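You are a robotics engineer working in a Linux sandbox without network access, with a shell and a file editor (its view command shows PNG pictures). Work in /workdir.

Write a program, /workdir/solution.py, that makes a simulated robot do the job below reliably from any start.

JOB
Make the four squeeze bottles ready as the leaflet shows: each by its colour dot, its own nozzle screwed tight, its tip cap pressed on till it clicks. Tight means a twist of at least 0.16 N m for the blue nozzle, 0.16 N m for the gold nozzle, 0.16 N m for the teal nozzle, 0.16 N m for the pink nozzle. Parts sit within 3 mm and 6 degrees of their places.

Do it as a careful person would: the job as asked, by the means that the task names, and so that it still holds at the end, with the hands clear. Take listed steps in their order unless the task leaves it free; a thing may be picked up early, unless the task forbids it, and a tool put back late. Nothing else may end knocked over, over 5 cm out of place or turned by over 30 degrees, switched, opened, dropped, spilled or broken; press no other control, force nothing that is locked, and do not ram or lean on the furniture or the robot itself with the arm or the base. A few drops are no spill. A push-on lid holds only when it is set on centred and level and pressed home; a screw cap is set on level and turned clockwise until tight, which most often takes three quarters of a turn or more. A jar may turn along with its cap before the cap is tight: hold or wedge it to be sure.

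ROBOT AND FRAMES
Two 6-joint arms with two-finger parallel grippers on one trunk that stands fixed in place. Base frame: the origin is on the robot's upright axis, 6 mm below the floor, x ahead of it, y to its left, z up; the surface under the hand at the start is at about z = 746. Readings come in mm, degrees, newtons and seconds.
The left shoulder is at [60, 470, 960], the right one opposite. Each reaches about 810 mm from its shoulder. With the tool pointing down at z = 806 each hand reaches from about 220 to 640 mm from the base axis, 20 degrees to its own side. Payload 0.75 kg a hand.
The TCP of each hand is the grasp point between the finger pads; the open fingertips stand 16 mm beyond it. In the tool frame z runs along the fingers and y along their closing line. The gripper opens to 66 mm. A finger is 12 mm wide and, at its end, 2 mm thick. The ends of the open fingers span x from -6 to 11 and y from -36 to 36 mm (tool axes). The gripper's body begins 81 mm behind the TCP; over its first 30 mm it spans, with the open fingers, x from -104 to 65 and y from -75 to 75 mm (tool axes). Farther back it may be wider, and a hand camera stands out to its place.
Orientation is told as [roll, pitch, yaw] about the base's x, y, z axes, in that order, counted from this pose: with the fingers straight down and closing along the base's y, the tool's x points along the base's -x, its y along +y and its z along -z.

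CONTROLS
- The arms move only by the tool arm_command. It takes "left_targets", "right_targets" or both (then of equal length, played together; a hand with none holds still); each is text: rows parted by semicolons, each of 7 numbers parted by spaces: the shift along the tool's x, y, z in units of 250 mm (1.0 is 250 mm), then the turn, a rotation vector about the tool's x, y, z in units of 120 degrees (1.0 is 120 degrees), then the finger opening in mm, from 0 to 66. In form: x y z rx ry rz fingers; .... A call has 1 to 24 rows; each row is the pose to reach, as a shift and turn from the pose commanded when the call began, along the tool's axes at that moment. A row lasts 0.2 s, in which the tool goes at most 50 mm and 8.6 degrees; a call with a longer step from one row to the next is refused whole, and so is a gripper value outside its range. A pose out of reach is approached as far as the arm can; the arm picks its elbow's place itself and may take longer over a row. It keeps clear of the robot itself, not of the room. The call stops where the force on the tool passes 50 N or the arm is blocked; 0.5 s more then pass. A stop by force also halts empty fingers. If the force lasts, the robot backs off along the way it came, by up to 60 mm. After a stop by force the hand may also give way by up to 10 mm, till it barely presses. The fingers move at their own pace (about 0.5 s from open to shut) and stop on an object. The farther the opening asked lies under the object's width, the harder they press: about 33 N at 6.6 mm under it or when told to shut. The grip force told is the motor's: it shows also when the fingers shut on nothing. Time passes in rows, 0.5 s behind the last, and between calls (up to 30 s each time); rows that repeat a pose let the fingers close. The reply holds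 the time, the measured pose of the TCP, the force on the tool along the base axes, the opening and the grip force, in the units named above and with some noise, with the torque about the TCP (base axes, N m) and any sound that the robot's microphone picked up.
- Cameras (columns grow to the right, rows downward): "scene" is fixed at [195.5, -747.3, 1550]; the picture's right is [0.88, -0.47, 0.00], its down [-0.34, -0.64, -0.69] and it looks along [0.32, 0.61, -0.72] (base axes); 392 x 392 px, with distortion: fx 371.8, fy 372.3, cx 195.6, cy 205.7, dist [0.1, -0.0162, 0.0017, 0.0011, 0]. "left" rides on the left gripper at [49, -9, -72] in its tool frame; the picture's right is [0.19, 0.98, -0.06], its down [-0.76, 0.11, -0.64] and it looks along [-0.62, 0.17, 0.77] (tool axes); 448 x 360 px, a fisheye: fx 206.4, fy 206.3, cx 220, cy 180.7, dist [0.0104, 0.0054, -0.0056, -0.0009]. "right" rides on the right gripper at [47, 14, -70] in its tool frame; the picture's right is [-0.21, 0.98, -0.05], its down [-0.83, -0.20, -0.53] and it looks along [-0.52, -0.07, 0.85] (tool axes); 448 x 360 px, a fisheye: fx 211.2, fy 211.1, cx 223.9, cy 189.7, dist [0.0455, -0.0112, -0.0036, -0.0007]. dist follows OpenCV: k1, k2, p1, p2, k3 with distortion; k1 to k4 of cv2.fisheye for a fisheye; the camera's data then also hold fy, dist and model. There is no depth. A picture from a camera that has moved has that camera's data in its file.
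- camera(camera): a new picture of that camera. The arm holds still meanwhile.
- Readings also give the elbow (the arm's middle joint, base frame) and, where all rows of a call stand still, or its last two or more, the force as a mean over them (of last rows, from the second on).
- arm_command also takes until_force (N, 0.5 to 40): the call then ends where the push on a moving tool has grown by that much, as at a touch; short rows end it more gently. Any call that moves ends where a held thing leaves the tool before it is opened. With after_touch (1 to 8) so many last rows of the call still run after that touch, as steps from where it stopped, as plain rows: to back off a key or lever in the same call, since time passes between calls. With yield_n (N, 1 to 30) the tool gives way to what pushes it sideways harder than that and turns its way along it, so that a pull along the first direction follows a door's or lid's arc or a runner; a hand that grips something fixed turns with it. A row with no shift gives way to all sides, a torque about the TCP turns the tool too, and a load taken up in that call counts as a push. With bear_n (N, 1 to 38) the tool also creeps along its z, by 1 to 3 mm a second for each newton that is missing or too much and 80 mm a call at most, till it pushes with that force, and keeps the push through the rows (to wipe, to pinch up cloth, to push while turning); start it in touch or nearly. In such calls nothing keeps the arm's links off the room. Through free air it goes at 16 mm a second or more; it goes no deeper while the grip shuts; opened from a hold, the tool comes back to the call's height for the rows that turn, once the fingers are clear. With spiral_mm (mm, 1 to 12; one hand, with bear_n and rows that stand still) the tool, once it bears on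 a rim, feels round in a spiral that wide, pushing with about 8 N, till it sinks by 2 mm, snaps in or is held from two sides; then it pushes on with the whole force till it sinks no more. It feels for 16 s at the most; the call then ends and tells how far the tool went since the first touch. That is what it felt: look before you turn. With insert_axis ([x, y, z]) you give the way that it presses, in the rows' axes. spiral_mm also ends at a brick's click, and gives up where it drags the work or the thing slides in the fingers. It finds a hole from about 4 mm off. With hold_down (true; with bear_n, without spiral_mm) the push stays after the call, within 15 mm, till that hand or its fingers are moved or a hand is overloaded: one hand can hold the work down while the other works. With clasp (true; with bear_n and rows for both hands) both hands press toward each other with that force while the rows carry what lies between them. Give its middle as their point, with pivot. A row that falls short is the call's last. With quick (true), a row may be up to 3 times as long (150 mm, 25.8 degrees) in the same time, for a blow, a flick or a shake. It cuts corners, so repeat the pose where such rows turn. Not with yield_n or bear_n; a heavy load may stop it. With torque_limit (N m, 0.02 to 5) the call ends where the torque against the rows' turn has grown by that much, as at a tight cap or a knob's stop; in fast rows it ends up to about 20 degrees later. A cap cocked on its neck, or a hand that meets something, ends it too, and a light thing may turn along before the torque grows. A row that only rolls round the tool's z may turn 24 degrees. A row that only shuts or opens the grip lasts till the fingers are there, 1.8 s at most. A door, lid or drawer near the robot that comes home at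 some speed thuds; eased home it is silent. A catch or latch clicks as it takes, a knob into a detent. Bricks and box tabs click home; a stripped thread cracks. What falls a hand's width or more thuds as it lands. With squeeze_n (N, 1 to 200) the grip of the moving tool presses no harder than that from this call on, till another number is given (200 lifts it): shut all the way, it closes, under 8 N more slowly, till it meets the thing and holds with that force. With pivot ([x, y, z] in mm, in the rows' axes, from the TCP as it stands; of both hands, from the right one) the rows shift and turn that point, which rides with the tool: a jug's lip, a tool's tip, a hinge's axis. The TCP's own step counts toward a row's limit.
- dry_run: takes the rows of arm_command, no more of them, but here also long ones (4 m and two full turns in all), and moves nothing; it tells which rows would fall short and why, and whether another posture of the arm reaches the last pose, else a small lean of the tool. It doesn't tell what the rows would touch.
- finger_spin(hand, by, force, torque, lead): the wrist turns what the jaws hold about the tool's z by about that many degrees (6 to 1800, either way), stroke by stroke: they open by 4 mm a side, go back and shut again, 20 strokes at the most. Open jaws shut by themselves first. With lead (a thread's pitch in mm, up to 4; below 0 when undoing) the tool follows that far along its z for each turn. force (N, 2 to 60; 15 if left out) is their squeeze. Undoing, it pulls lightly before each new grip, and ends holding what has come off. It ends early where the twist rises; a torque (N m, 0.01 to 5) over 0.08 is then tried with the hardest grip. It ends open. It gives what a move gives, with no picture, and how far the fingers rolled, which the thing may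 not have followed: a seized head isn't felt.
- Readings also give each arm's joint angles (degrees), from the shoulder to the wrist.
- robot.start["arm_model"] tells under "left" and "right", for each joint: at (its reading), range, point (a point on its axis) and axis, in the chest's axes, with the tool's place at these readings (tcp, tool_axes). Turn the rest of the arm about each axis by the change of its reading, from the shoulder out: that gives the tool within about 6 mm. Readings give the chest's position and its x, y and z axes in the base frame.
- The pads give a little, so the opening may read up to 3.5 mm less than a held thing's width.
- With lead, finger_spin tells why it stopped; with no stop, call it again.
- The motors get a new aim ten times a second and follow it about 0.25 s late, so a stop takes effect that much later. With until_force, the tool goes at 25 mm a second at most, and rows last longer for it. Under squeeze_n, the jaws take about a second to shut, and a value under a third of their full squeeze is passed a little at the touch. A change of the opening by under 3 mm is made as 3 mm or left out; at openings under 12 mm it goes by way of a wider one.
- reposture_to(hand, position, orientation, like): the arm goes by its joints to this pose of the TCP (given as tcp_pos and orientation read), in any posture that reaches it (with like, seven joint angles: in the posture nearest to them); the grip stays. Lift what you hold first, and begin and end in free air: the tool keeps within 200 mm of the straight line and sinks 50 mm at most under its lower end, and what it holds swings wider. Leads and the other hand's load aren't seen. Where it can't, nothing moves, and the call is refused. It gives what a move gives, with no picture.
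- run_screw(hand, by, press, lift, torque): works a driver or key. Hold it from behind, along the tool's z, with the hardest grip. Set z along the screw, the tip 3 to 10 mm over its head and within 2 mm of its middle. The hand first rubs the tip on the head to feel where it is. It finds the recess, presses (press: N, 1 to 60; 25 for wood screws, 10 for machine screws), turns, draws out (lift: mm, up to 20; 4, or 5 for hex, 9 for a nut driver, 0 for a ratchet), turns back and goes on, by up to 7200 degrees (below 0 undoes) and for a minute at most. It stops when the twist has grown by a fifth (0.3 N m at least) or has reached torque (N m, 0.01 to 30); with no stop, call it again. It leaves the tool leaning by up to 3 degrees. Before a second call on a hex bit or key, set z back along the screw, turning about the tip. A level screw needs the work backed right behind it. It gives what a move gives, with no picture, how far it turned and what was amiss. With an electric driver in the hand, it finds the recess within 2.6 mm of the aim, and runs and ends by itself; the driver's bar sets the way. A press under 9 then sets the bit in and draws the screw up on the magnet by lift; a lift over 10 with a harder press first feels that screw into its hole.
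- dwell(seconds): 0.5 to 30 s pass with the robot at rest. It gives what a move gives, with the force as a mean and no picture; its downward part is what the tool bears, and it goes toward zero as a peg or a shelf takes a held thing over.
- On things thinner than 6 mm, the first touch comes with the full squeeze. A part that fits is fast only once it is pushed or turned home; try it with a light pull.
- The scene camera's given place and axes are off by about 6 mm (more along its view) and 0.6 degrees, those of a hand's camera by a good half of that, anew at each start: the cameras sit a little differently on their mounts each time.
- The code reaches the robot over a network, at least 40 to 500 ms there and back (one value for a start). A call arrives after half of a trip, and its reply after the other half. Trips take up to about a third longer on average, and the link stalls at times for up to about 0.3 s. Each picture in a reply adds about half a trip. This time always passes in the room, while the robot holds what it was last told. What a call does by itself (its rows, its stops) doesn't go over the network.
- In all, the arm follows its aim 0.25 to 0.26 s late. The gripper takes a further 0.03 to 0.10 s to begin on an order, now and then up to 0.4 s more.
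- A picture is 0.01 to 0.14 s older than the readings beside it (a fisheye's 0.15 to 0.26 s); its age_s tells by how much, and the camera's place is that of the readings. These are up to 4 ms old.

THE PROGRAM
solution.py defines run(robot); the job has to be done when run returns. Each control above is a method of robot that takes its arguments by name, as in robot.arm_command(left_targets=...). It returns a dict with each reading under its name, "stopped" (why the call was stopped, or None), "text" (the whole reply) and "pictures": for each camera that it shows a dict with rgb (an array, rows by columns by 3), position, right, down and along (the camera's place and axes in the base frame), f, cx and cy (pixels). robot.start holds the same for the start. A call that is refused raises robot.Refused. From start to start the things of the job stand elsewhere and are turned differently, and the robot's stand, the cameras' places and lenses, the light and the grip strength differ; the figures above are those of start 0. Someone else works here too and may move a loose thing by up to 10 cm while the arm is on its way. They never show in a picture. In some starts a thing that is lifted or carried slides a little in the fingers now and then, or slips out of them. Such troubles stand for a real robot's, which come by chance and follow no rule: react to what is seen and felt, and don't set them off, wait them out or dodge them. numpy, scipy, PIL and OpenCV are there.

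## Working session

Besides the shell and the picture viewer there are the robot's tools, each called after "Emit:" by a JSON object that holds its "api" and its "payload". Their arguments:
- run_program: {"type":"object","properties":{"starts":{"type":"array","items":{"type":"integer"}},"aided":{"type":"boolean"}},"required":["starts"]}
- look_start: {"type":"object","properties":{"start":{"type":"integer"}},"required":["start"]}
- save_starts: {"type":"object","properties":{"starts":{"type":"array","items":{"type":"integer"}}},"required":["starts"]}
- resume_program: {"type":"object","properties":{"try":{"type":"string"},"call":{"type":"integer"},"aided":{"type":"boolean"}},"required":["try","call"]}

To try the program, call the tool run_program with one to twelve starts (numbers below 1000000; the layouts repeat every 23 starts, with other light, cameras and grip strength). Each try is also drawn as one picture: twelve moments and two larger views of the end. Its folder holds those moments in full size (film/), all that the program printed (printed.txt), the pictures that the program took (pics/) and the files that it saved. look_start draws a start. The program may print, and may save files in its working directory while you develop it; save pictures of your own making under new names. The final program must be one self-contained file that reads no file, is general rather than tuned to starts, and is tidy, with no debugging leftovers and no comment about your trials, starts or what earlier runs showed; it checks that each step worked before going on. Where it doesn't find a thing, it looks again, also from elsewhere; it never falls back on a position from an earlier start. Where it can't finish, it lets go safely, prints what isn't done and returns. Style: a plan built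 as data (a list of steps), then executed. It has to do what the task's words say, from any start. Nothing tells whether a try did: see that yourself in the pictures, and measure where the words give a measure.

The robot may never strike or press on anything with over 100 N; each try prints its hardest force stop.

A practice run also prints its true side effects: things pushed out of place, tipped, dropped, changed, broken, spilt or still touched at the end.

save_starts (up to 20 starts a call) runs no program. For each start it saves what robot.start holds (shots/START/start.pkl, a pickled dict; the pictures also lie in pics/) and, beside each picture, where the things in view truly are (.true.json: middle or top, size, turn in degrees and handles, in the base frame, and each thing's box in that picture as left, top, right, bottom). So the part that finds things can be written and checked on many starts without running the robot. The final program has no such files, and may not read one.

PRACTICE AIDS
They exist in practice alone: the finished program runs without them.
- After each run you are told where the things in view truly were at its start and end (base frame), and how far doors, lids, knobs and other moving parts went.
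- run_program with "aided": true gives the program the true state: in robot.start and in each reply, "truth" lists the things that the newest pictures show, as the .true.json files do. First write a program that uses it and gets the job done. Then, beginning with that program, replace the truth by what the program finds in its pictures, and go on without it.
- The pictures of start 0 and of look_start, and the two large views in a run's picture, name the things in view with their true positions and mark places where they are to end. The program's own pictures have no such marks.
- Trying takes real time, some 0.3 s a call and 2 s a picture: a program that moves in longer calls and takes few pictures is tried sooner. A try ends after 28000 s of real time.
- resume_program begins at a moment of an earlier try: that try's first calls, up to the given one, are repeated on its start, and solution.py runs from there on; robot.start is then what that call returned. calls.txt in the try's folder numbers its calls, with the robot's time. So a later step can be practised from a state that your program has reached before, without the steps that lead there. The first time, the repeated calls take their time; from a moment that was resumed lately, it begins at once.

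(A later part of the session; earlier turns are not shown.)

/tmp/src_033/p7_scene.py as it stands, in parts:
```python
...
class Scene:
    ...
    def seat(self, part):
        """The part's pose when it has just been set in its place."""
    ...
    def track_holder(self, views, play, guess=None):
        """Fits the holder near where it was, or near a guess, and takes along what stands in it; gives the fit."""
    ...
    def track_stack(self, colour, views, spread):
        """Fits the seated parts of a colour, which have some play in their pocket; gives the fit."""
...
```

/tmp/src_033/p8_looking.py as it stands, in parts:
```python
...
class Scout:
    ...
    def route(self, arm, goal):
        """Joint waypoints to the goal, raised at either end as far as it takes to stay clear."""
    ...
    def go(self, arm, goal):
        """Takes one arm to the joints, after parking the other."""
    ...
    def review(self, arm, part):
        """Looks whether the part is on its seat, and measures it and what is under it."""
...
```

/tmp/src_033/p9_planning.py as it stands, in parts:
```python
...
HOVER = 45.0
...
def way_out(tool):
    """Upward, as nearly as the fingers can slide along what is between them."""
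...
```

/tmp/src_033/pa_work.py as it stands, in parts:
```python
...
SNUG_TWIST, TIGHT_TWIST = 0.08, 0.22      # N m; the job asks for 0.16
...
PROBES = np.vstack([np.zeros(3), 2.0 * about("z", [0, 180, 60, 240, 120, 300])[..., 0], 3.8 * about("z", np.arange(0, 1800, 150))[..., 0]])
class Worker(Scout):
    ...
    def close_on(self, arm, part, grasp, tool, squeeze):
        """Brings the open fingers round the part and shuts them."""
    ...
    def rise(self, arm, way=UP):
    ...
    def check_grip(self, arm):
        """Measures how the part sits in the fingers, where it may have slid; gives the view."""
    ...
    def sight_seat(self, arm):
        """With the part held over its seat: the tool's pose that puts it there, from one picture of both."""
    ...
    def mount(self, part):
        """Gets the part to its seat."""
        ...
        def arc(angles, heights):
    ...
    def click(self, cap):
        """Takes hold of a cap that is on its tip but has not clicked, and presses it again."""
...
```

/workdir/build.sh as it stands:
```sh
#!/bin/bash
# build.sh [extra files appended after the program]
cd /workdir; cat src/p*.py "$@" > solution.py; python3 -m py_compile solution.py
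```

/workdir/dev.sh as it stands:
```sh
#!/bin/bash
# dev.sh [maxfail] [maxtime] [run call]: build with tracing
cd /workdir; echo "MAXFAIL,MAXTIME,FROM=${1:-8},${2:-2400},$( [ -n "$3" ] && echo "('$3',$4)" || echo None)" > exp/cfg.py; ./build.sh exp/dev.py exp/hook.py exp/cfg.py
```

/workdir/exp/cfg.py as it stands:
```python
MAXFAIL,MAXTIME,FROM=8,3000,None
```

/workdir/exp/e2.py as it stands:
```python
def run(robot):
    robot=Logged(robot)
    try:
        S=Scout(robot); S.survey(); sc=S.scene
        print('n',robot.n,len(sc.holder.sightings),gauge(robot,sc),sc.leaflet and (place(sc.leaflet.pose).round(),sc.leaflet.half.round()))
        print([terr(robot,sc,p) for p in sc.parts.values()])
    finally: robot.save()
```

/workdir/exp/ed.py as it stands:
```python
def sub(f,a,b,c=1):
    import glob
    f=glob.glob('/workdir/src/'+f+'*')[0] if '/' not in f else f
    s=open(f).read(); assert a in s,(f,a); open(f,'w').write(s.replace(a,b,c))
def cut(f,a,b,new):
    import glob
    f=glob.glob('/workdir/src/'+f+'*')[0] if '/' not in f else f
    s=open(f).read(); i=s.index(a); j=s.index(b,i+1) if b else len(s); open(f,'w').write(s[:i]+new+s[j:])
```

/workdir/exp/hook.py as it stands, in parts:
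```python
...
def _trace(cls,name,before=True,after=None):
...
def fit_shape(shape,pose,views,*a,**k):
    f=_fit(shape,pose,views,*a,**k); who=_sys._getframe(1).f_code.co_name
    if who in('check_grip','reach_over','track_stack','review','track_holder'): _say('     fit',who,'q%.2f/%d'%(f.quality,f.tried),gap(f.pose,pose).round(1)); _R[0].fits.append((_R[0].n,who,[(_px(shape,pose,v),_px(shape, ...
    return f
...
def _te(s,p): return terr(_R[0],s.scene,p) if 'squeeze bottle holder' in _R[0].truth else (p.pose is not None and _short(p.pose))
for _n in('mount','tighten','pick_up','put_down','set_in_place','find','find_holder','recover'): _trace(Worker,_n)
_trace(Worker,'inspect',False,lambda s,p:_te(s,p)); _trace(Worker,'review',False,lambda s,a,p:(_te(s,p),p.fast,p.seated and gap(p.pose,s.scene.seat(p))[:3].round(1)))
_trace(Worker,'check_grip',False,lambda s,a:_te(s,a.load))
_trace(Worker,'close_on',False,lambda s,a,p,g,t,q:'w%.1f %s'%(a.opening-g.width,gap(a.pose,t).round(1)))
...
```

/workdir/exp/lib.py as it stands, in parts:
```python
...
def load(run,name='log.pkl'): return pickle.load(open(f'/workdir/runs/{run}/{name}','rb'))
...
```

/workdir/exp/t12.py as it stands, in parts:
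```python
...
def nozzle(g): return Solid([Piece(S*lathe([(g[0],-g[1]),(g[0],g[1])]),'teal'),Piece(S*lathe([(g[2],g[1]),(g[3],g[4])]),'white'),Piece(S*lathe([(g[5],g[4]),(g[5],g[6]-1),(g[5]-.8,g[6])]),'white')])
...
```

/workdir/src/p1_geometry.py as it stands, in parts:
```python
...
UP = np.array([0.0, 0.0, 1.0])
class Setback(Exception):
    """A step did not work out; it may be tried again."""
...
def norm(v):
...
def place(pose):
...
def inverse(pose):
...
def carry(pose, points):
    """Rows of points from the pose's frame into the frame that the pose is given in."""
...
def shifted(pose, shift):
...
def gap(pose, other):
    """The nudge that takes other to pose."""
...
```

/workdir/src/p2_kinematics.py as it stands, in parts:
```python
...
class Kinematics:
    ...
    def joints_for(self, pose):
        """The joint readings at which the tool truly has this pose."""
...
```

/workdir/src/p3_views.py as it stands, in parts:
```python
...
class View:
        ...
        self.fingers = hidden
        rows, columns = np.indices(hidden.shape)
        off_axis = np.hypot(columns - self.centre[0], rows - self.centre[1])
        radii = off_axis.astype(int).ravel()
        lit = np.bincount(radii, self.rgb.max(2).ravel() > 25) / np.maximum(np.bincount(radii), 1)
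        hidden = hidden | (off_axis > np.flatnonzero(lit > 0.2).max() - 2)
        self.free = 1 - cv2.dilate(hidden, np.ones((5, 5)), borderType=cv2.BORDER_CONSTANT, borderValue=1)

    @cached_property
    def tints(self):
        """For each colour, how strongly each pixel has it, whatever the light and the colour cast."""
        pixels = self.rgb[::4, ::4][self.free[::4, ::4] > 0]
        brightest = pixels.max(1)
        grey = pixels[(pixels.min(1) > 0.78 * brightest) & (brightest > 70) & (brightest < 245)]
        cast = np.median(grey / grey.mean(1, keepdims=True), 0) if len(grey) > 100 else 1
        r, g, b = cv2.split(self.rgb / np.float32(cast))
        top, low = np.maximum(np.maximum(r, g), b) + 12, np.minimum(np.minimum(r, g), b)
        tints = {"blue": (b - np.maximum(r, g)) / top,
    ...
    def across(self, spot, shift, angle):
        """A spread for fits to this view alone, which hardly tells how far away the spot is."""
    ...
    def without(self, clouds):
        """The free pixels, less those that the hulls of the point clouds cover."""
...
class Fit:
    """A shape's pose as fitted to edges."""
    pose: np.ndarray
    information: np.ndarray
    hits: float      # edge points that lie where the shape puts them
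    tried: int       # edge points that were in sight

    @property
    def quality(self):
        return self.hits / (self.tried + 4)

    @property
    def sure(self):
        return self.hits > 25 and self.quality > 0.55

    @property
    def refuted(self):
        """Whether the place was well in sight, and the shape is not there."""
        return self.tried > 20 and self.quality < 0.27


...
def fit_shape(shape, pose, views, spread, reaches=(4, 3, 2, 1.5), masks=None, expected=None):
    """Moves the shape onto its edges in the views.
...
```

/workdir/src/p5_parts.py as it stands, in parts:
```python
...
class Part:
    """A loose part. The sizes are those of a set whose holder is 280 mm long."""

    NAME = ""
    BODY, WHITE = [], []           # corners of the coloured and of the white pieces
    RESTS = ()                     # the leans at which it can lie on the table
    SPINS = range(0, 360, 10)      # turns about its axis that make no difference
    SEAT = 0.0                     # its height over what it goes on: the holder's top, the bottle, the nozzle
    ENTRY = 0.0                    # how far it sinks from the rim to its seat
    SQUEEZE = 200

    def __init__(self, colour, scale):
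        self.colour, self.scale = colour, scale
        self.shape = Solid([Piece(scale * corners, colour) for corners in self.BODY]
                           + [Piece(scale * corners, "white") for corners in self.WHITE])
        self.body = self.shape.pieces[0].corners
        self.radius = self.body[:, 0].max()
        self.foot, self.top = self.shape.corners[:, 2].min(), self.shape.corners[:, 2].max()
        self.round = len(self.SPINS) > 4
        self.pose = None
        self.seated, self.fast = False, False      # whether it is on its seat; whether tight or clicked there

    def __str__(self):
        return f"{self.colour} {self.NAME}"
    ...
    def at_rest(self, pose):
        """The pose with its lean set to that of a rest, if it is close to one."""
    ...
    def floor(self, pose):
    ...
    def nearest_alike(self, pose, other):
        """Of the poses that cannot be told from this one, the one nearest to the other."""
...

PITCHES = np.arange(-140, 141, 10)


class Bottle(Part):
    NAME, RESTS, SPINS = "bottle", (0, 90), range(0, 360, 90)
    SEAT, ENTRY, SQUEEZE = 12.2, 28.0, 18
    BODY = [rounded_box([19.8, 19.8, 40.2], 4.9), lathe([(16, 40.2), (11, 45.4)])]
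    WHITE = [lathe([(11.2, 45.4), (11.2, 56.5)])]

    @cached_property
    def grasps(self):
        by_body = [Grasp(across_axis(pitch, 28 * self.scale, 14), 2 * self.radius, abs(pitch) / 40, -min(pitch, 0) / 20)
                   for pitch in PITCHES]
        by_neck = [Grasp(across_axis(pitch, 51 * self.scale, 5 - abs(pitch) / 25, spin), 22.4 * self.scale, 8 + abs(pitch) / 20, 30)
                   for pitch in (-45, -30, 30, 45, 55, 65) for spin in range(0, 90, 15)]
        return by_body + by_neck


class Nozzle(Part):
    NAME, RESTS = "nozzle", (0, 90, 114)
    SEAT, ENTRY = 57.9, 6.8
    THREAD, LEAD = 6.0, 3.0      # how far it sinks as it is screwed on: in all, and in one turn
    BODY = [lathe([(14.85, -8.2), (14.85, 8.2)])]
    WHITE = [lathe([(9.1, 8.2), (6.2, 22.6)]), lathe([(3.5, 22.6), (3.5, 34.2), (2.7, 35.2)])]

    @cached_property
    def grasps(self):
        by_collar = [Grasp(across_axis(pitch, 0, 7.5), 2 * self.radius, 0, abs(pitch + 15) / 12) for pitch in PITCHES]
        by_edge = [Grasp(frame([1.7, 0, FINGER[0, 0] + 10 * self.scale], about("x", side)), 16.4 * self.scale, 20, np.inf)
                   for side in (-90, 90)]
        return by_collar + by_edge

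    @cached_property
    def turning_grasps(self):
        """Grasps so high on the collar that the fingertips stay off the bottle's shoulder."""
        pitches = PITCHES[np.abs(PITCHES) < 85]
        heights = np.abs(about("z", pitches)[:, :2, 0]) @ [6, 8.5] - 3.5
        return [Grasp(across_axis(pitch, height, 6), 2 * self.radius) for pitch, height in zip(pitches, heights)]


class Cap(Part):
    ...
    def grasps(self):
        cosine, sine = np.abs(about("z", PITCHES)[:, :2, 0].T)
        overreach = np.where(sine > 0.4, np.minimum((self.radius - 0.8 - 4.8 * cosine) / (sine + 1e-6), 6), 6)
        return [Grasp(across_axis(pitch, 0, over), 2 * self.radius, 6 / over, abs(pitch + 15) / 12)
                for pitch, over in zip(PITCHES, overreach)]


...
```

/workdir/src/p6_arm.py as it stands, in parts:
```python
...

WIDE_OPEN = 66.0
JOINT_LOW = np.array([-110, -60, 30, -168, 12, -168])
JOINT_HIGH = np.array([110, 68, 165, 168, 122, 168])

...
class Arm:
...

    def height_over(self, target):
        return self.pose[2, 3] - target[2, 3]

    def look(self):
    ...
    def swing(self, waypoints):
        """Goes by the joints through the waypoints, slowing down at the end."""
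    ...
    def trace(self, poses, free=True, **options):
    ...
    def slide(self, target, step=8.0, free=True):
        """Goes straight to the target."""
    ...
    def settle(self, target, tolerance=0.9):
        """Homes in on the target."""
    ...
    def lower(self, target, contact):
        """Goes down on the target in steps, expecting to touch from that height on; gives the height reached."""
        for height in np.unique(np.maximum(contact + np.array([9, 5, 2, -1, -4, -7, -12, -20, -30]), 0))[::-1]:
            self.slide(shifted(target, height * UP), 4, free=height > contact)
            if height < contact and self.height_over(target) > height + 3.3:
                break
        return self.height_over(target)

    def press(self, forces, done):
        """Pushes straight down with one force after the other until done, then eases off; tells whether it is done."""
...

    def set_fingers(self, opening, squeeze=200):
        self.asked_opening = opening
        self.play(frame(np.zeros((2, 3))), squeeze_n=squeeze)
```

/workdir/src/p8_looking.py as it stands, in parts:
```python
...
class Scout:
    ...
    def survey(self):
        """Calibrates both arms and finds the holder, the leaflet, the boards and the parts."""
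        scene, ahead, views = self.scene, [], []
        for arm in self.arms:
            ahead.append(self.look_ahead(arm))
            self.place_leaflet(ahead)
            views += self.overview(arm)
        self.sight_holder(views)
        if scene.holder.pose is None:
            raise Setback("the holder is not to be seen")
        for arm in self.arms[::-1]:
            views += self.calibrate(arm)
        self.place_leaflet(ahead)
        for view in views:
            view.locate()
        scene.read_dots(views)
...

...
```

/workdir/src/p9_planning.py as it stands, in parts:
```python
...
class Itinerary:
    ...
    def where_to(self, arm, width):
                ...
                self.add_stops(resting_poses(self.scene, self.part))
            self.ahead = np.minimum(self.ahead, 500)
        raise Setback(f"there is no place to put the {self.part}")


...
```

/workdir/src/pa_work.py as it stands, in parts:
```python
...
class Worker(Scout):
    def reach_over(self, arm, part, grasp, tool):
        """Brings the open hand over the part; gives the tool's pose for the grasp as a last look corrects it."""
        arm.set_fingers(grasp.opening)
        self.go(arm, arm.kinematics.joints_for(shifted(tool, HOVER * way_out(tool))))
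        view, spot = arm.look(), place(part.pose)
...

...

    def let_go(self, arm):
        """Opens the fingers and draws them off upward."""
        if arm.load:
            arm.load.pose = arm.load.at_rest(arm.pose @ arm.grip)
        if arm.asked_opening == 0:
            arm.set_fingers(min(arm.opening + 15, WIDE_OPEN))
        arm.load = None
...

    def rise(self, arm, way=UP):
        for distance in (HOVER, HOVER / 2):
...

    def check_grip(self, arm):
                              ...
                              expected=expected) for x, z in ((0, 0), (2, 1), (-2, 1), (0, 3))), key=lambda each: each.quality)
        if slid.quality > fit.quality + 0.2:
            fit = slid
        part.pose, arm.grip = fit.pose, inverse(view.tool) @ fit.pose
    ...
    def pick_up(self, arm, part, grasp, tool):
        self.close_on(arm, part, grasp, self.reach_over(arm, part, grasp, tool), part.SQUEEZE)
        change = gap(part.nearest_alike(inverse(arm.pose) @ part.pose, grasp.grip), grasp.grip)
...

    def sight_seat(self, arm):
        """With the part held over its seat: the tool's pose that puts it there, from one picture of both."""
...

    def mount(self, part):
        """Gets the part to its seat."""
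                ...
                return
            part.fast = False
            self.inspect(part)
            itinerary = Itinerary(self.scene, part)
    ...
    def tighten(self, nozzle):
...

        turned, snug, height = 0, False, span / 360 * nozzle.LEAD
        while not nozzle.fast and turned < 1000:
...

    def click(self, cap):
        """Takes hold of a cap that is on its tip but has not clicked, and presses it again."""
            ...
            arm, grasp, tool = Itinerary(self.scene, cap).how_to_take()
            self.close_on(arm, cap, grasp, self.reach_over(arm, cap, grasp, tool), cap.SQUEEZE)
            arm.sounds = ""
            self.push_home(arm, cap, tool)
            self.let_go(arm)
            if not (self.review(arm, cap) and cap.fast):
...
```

```bash
cd /workdir && ls runs; cat exp/pf.py exp/mv.py exp/lib.py; ls runs/033_start0 | head -30
```

```text
002_start1
004_start0
005_start5
006_start12
006_start20
006_start8
007_start0
008_start20
009_start8
010_start8
011_start5
012_start5
013_start0
013_start2
013_start3
013_start5
014_start5
015_start5
016_start5
017_start5
018_start5
019_start5
020_start5
021_start5
022_start5
023_start5
024_start5
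025_start5
026_start5
027_start5
028_start5
029_start5
030_start5
031_start5
032_start5
033_start0
033_start1
033_start2
033_start3
033_start4
033_start6
034_start3
035_start3
036_start2
037_start2
from lib import *
# pf.py run n1,n2,.. [crop] [cols]: pictures with the fits drawn (red: before, green: after)
run=sys.argv[1]; L={r['n']:(t,r) for t,r in load(run)[1:]}; F=load(run,'fits.pkl'); ims=[]; crop=int(sys.argv[3]) if len(sys.argv)>3 else 0
ns=[]
for w in sys.argv[2].split(','): a,b=(w.split('-')*2)[:2] if '-' in w else (w,w); ns+=[n for n in L if int(a)<=n<=int(b)]
for n in ns:
    tag,r=L[n]; h=list(r['pictures'])[0]; im=np.asarray(r['pictures'][h]['rgb'],np.uint8); P=[(who,a,b) for m,who,vs in F for a,b,k in vs if k==n]; P=list({who:(who,a,b) for who,a,b in P[::-1]}.values())
    c=np.array([224,180]); w=360
    if crop:
        Q=[b for who,a,b in P if who!='track_holder' and len(b)]; w=crop
        if Q: c=np.vstack(Q).mean(0)
    k=330/w; o=c-w/2; im=cv2.warpAffine(im,np.array([[k,0,-o[0]*k],[0,k,-o[1]*k]]),(330,330),flags=cv2.INTER_CUBIC)
    for who,a,b in P:
        for x,y in (b-o)*k: cv2.circle(im,(int(round(x)),int(round(y))),1,(0,255,0) if who!='track_stack' else (255,0,0),-1)
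    cv2.putText(im,f"{n} {h[0]} {tag}",(2,12),0,.45,(255,255,0),1); ims.append(im)
show('a',ims,min(len(ims),int(sys.argv[4]) if len(sys.argv)>4 else 4))
from lib import *
run,a,b=sys.argv[1],int(sys.argv[2]),int(sys.argv[3])
for n,k,kw,r in load(run,'moves.pkl'):
    if a<=n<=b:
        h='left' if 'left_targets' in kw or kw.get('hand')=='left' else 'right'; rows=kw.get(h+'_targets','').split(';')
        print(n,h[0],k[:5],len(rows),rows[-1].split()[-1][:4] if rows[0] else '',{x:y for x,y in kw.items() if x in('squeeze_n','torque_limit')} or '',np.round(r[h+'_tcp_pos'],1),np.round(r[h+'_orientation']),'F',np.round(r[h+'_contact_force']),'w',r[h+'_grip_width'],r[h+'_finger_force'],r['stopped'] or '',r.get('heard') or '')
import glob,pickle,sys,time,os
for _f in sorted(glob.glob('/workdir/src/p*.py')): exec(compile(open(_f).read(),_f,'exec'))
np.set_printoptions(precision=2,suppress=True,linewidth=200)
def load(run,name='log.pkl'): return pickle.load(open(f'/workdir/runs/{run}/{name}','rb'))
def show(name,ims,cols):
    ims=[np.ascontiguousarray(i).astype(np.uint8) for i in ims]
    while len(ims)%cols: ims.append(ims[0]*0)
    cv2.imwrite(f'/workdir/v/{name}.png',np.vstack([np.hstack(ims[i:i+cols]) for i in range(0,len(ims),cols)])[:,:,::-1])
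def truths(L):
    T={}
    for tag,r in L:
        for t in r.get('truth') or []: T.setdefault(t['name'],t)
    return T
def rpose(r,h): return frame(r[h+'_tcp_pos'],Rotation.from_euler('xyz',r[h+'_orientation'],degrees=True).as_matrix()@about('y',180))
def kins(r): return {h:Kinematics([60,470 if h=='left' else -470,959.9],inverse(rpose(r,h))@camera_pose(r['pictures'][h])) for h in HANDS}
def mkview(K,r,h): return View(r['pictures'][h],K[h],K[h].read_joints(rpose(r,h)),r[h+'_grip_width'])
def calib(L,verbose=False):
    K=kins(L[0][1]); C=Calibration(list(K.values()))
    for tag,r in L:
        if tag in('view','survey'):
            h=list(r['pictures'])[0]; v=mkview(K,r,h); f=search_holder(v,C.shape,C.table+C.shape.height)
            if verbose: print(tag[0]+h[0],'-' if f is None else '%.2f/%d'%(f.quality,f.hits),end=' ')
            if f: C.add(v,f)
    return K,C

class End(BaseException): pass
class Replay:
    class Refused(Exception): pass
    def __init__(s,run,stop=1e9):
        L=load(run); s.start=L[0][1]; s.R={r['n']:('camera',r) for t,r in L[1:]}; s.R.update({n:(k,r) for n,k,kw,r in load(run,'moves.pkl')}); s.n=0; s.stop=stop; s.truth=truths(L)
    def __getattr__(s,k):
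        if k.startswith('__'): raise AttributeError(k)
        def g(**kw):
            s.n+=1
            if s.n>s.stop or s.n not in s.R or s.R[s.n][0]!=k: raise End(s.n,k)
            return s.R[s.n][1]
        return g
exec(open('/workdir/exp/dev.py').read())
def scout(run,n,at=None):
    """Worker with the state of checkpoint n and the readings of call at."""
    R=Replay(run); S=Worker(R); load_state(S,load(run,f'state{n}.pkl')); set_at(S,R,at or n); return S,R
def set_at(S,R,at):
    st=dict(R.start)
    for k in sorted(R.R):
        if k<=at: st.update(R.R[k][1])
    for a in S.arms: a.reply=st
def rows_of(R,n,run):
    kw=[m[2] for m in load(run,'moves.pkl') if m[0]==n][0]; h='left' if 'left_targets' in kw else 'right'
    r=np.array([x.split() for x in kw[h+'_targets'].split(';')],float); return frame(250*r[:,:3],turn(120*r[:,3:6]))
calls.txt
film
film.png
fits.pkl
grips.pkl
log.pkl
moves.pkl
pics
printed.txt
solution.py
state116.pkl
state202.pkl
state275.pkl
state343.pkl
state411.pkl
state446.pkl
trace.txt
```

```bash
cd /workdir && cp -r src /tmp/src_037 && cat > /tmp/e.py <<'EOF'
exec(open('/workdir/exp/ed.py').read())
# item 1
sub('p5','''    SQUEEZE = 200

''','''
''')
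sub('p5','''    SEAT, ENTRY, SQUEEZE = 12.2, 28.0, 18''','''    SEAT, ENTRY = 12.2, 28.0''')
sub('p5','''PITCHES = np.arange(-140, 141, 10)

''','''PITCHES = np.arange(-140, 141, 10)


def sighting_cost(pitch):
    """Low at the pitches at which the camera sees the held part from its side, with the seat below it."""
    return max(abs(pitch - 30) - 12, 0) / 10 + 4 * (pitch < 0)

''')
sub('p5','0, abs(pitch + 15) / 12) for pitch in PITCHES]','0, sighting_cost(pitch)) for pitch in PITCHES]')
sub('p5','6 / over, abs(pitch + 15) / 12)','6 / over, sighting_cost(pitch))')
sub('p5','''        self.seated, self.fast = False, False      # whether it is on its seat; whether tight or clicked there
''','''        self.seated, self.fast = False, False      # whether it is on its seat; whether tight or clicked there
        self.turned = 0                            # how far it has been turned there
''')
sub('p6','WIDE_OPEN = 66.0\n','WIDE_OPEN = 66.0\nLIGHT_GRIP, FULL_GRIP = 17, 200\n')
sub('p6','def set_fingers(self, opening, squeeze=200)','def set_fingers(self, opening, squeeze=FULL_GRIP)')
sub('p6','''    def height_over(self, target):''','''    @property
    def clicked(self):
        return "snap" in self.sounds or "click" in self.sounds

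    def height_over(self, target):''')
sub('p9','self.ahead = np.minimum(self.ahead, 500)','self.ahead[1:] = np.minimum(self.ahead[1:], 500)')
sub('pa','''        arm.set_fingers(grasp.opening)
        self.go(arm, arm.kinematics.joints_for(shifted(tool, HOVER''','''        if arm.load:
            raise Setback(f"the {arm.side} hand is not free")
        arm.set_fingers(grasp.opening)
        self.go(arm, arm.kinematics.joints_for(shifted(tool, HOVER''')
cut('pa','    def let_go(self, arm):','    def rise(self','''    def release(self, arm, part):
        """Opens the fingers, again and again if the part is seen to cling to one of them."""
        width = arm.opening
        for again in range(4):
            if again:
                arm.set_fingers(0, 8)
            for more in (5, 15):
                arm.set_fingers(min(width + more, WIDE_OPEN))
            view, spot = arm.look(), place(part.pose)
            closing = view.tool[:3, 1]
            stayed, *clinging = (fit_shape(part.shape, shifted(part.pose, side * closing), [view], view.across(spot, 1.5, 2), (8, 5, 3, 2, 1.5))
                                 for side in (0, -7, 7))
            if not any(fit.quality > stayed.quality - 0.05 and fit.sure and abs((place(fit.pose) - spot) @ closing) > 4.5 for fit in clinging):
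                return

    def let_go(self, arm, part=None):
        """Opens the fingers and draws them off upward."""
        if arm.load:
            part, arm.load = arm.load, None
            part.pose = part.at_rest(arm.pose @ arm.grip)
        if arm.asked_opening == 0 and part:
            self.release(arm, part)
        elif arm.asked_opening == 0:
            arm.set_fingers(min(arm.opening + 15, WIDE_OPEN))
        self.rise(arm, way_out(arm.pose))

''')
sub('pa','''        if slid.quality > fit.quality + 0.2:
''','''        if slid.quality > fit.quality + (0.04 if norm(place(slid.pose) - place(fit.pose)) > 2 + part.radius / 10 else 0.2):
''')
sub('pa','grasp, tool), part.SQUEEZE)','grasp, tool), LIGHT_GRIP)')
cut('pa','    def sight_seat(self, arm):','    def mount(self, part):','''    def sight_seat(self, arm, view):
        """With the part held over its seat: the tool's pose that puts it there, from one picture of both."""
        part, scene = arm.load, self.scene
        fits = [scene.track_holder([view], 1)]
        if scene.stack(part.colour):
            fits.append(scene.track_stack(part.colour, [view], view.across(place(scene.stack(part.colour)[-1].pose), 1, 0.05)))
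        if fits[-1].refuted:
            raise Setback(f"the seat of the {part} has moved")
        return part.nearest_alike(scene.seat(part), view.tool @ arm.grip) @ inverse(arm.grip)

    def came_along(self, part, view, lift):
        """Whether what is under the held part has been lifted with it, which shows that the two are joined."""
        stack = self.scene.stack(part.colour)
        if not stack:
            return False
        solid, pose, mask = self.scene.solid(stack), stack[-1].pose, view.without([carry(part.pose, 1.1 * part.shape.corners)])
        stayed, lifted = (fit_shape(solid, each, [view], view.across(place(pose), 1, 0.05), masks=[mask]) for each in (pose, shifted(pose, lift)))
        return lifted.quality > stayed.quality + 0.1

    def feel_way_in(self, arm):
        """Lowers the held part at one place after the other until it goes in; gives the tool's pose for its seat."""
        part = arm.load
        entry = part.ENTRY * part.scale
        view, arm.sounds = self.check_grip(arm), ""
        for probe in PROBES:
            tool = self.sight_seat(arm, view)
            height = arm.lower(shifted(tool, probe), entry)
            if height < entry - max(3.5, entry / 4) or arm.clicked:
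                return tool
            touch = arm.pose
            arm.settle(shifted(touch, 13 * UP), 1.5)
            view = self.check_grip(arm)
            if self.came_along(part, view, place(view.tool) - place(touch)):
                arm.lower(shifted(touch, -UP), 1)
                return touch
            if height > entry + 7:
                break
        raise Setback(f"the {part} does not go in")

    def set_in_place(self, arm, tool):
        part = arm.load
        self.go(arm, arm.kinematics.joints_for(shifted(tool, (part.ENTRY + 17) * UP)))
        arm.slide(shifted(tool, (part.ENTRY + 13) * UP))
        self.push_home(arm, part, self.feel_way_in(arm))
        self.let_go(arm)
        if not self.review(arm, part):
            raise Setback(f"the {part} has not stayed in its place")

    def push_home(self, arm, part, tool):
        if isinstance(part, Cap):
            arm.set_fingers(0)
            part.fast = arm.press(range(6, 39, 4), lambda: arm.clicked)
        else:
            arm.press((3, 6, 9), lambda: arm.height_over(tool) < 1.5)

''')
sub('pa','            part.fast = False\n            self.inspect','            part.fast, part.turned = False, 0\n            self.inspect')
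cut('pa','        turned, snug, height = 0, False','    def click(self, cap):','''        stops, height = 0, span / 360 * nozzle.LEAD
        for _ in range(int(900 / span) + 8):
            firm = stops > 0 or nozzle.turned > 1.2 * nozzle.TURNS
            self.close_on(arm, nozzle, grasp, arc(0, height), FULL_GRIP if firm else LIGHT_GRIP)
            angles = np.linspace(0, min(span, 30), 16)[1:] if firm else np.linspace(0, span, int(span / 6.5) + 2)[1:]
            sinking = angles / 360 * nozzle.LEAD + np.minimum(angles / 10, 1)
            arm.trace(arc(angles, height - sinking), free=False, torque_limit=TIGHT_TWIST if firm else SNUG_TWIST)
            angle, stops = max(-gap(arm.pose, tool)[5], 1), stops + 1 if arm.reply["stopped"] else 0
            nozzle.screw_down(angle)
            early = nozzle.turned < 0.85 * nozzle.TURNS
            nozzle.fast = firm and stops > 3 * early
            if stops and early:                      # a fingertip that rubs on the bottle stops a stroke, too
                height = min(height + 1, 4)
            elif firm and not stops and not early:   # too high up, the fingers slip
                height = max(height - 1, -3)
            if nozzle.fast:
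                break
            if firm:
                self.release(arm, nozzle)
            else:
                arm.set_fingers(grasp.opening)
            arm.trace(arc(np.linspace(angle, 0, int(angle / 7.5) + 2)[1:], height))
        self.let_go(arm, nozzle)
        if not self.review(arm, nozzle) or nozzle.pose[2, 3] > scene.seat(nozzle)[2, 3] - nozzle.THREAD / 2:
            nozzle.fast = False
        if not nozzle.fast:
            raise Setback(f"the {nozzle} has not come tight")

''')
sub('p5','''    THREAD, LEAD = 6.0, 3.0      # how far it sinks as it is screwed on: in all, and in one turn
''','''    THREAD, LEAD = 6.0, 3.0      # how far it sinks as it is screwed on: in all, and in one turn
    TURNS = 360 * THREAD / LEAD
''')
sub('p5','''    @cached_property
    def turning_grasps(self):''','''    def screw_down(self, angle):
        self.pose = shifted(self.pose, -np.clip(self.TURNS - self.turned, 0, angle) / 360 * self.LEAD * UP)
        self.turned += angle

    @cached_property
    def turning_grasps(self):''')
sub('pa','''grasp, tool), cap.SQUEEZE)
            arm.sounds = ""
            self.push_home(arm, cap, tool)
            self.let_go(arm)''','''grasp, tool), LIGHT_GRIP)
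            arm.sounds = ""
            self.push_home(arm, cap, tool)
            self.let_go(arm, cap)''')
sub('pa','''        for arm in self.arms:
            arm.swing(self.route(arm, arm.home))''','''        """Takes the hands out of the way; what is still held is first lowered onto whatever is under it."""
        for arm in self.arms:
            if arm.load:
                arm.lower(shifted(arm.pose, (self.scene.table - arm.load.floor(arm.pose @ arm.grip)) * UP), np.inf)
                self.let_go(arm)
            arm.swing(self.route(arm, arm.home))''')
sub('p6','''        for height in np.unique(np.maximum(contact + np.array([9, 5, 2, -1, -4, -7, -12, -20, -30]), 0))[::-1]:
''','''        steps = np.arange(0, self.height_over(target), 4) if contact == np.inf else contact + np.array([9, 5, 2, -1, -4, -7, -12, -20, -30])
        for height in np.unique(np.maximum(steps, 0))[::-1]:
''')
sub('/workdir/exp/dev.py',"if who in('check_grip',","if who=='<genexpr>': who=_sys._getframe(2).f_code.co_name; who=who if who in('release','came_along') else ''\n    if who in('release','came_along','check_grip',")
sub('/workdir/exp/dev.py',"_trace(Worker,'check_grip',False,lambda s,a:_te(s,a.load))","_trace(Worker,'check_grip',False,lambda s,a:(_te(s,a.load),place(a.grip).round(1)))")
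sub('/workdir/exp/dev.py',"(_te(s,p),p.fast,","(_te(s,p),p.fast,int(p.turned),")
EOF
python3 /tmp/e.py && ./dev.sh 8 4000 && echo ok
```

```text
Traceback (most recent call last):
  File "/tmp/e.py", line 183, in <module>
    sub('/workdir/exp/dev.py',"if who in('check_grip',","if who=='<genexpr>': who=_sys._getframe(2).f_code.co_name; who=who if who in('release','came_along') else ''\n    if who in('release','came_along','check_grip',")
    ~~~^^^^^^^^^^^^^^^^^^^^^^^^^^^^^^^^^^^^^^^^^^^^^^^^^^^^^^^^^^^^^^^^^^^^^^^^^^^^^^^^^^^^^^^^^^^^^^^^^^^^^^^^^^^^^^^^^^^^^^^^^^^^^^^^^^^^^^^^^^^^^^^^^^^^^^^^^^^^^^^^^^^^^^^^^^^^^^^^^^^^^^^^^^^^^^^^^^^^^^^^^^^^^^^^^^^^
  File "<string>", line 4, in sub
AssertionError: ('/workdir/exp/dev.py', "if who in('check_grip',")
```

```bash
cd /workdir && (head -1 /tmp/e.py; tail -3 /tmp/e.py | sed 's/dev.py/hook.py/') > /tmp/e2.py && python3 /tmp/e2.py && ./dev.sh 8 4000 && echo ok; python3 -m pyflakes solution.py 2>&1 | head
```

```text
ok
python3.13: No module named pyflakes
```

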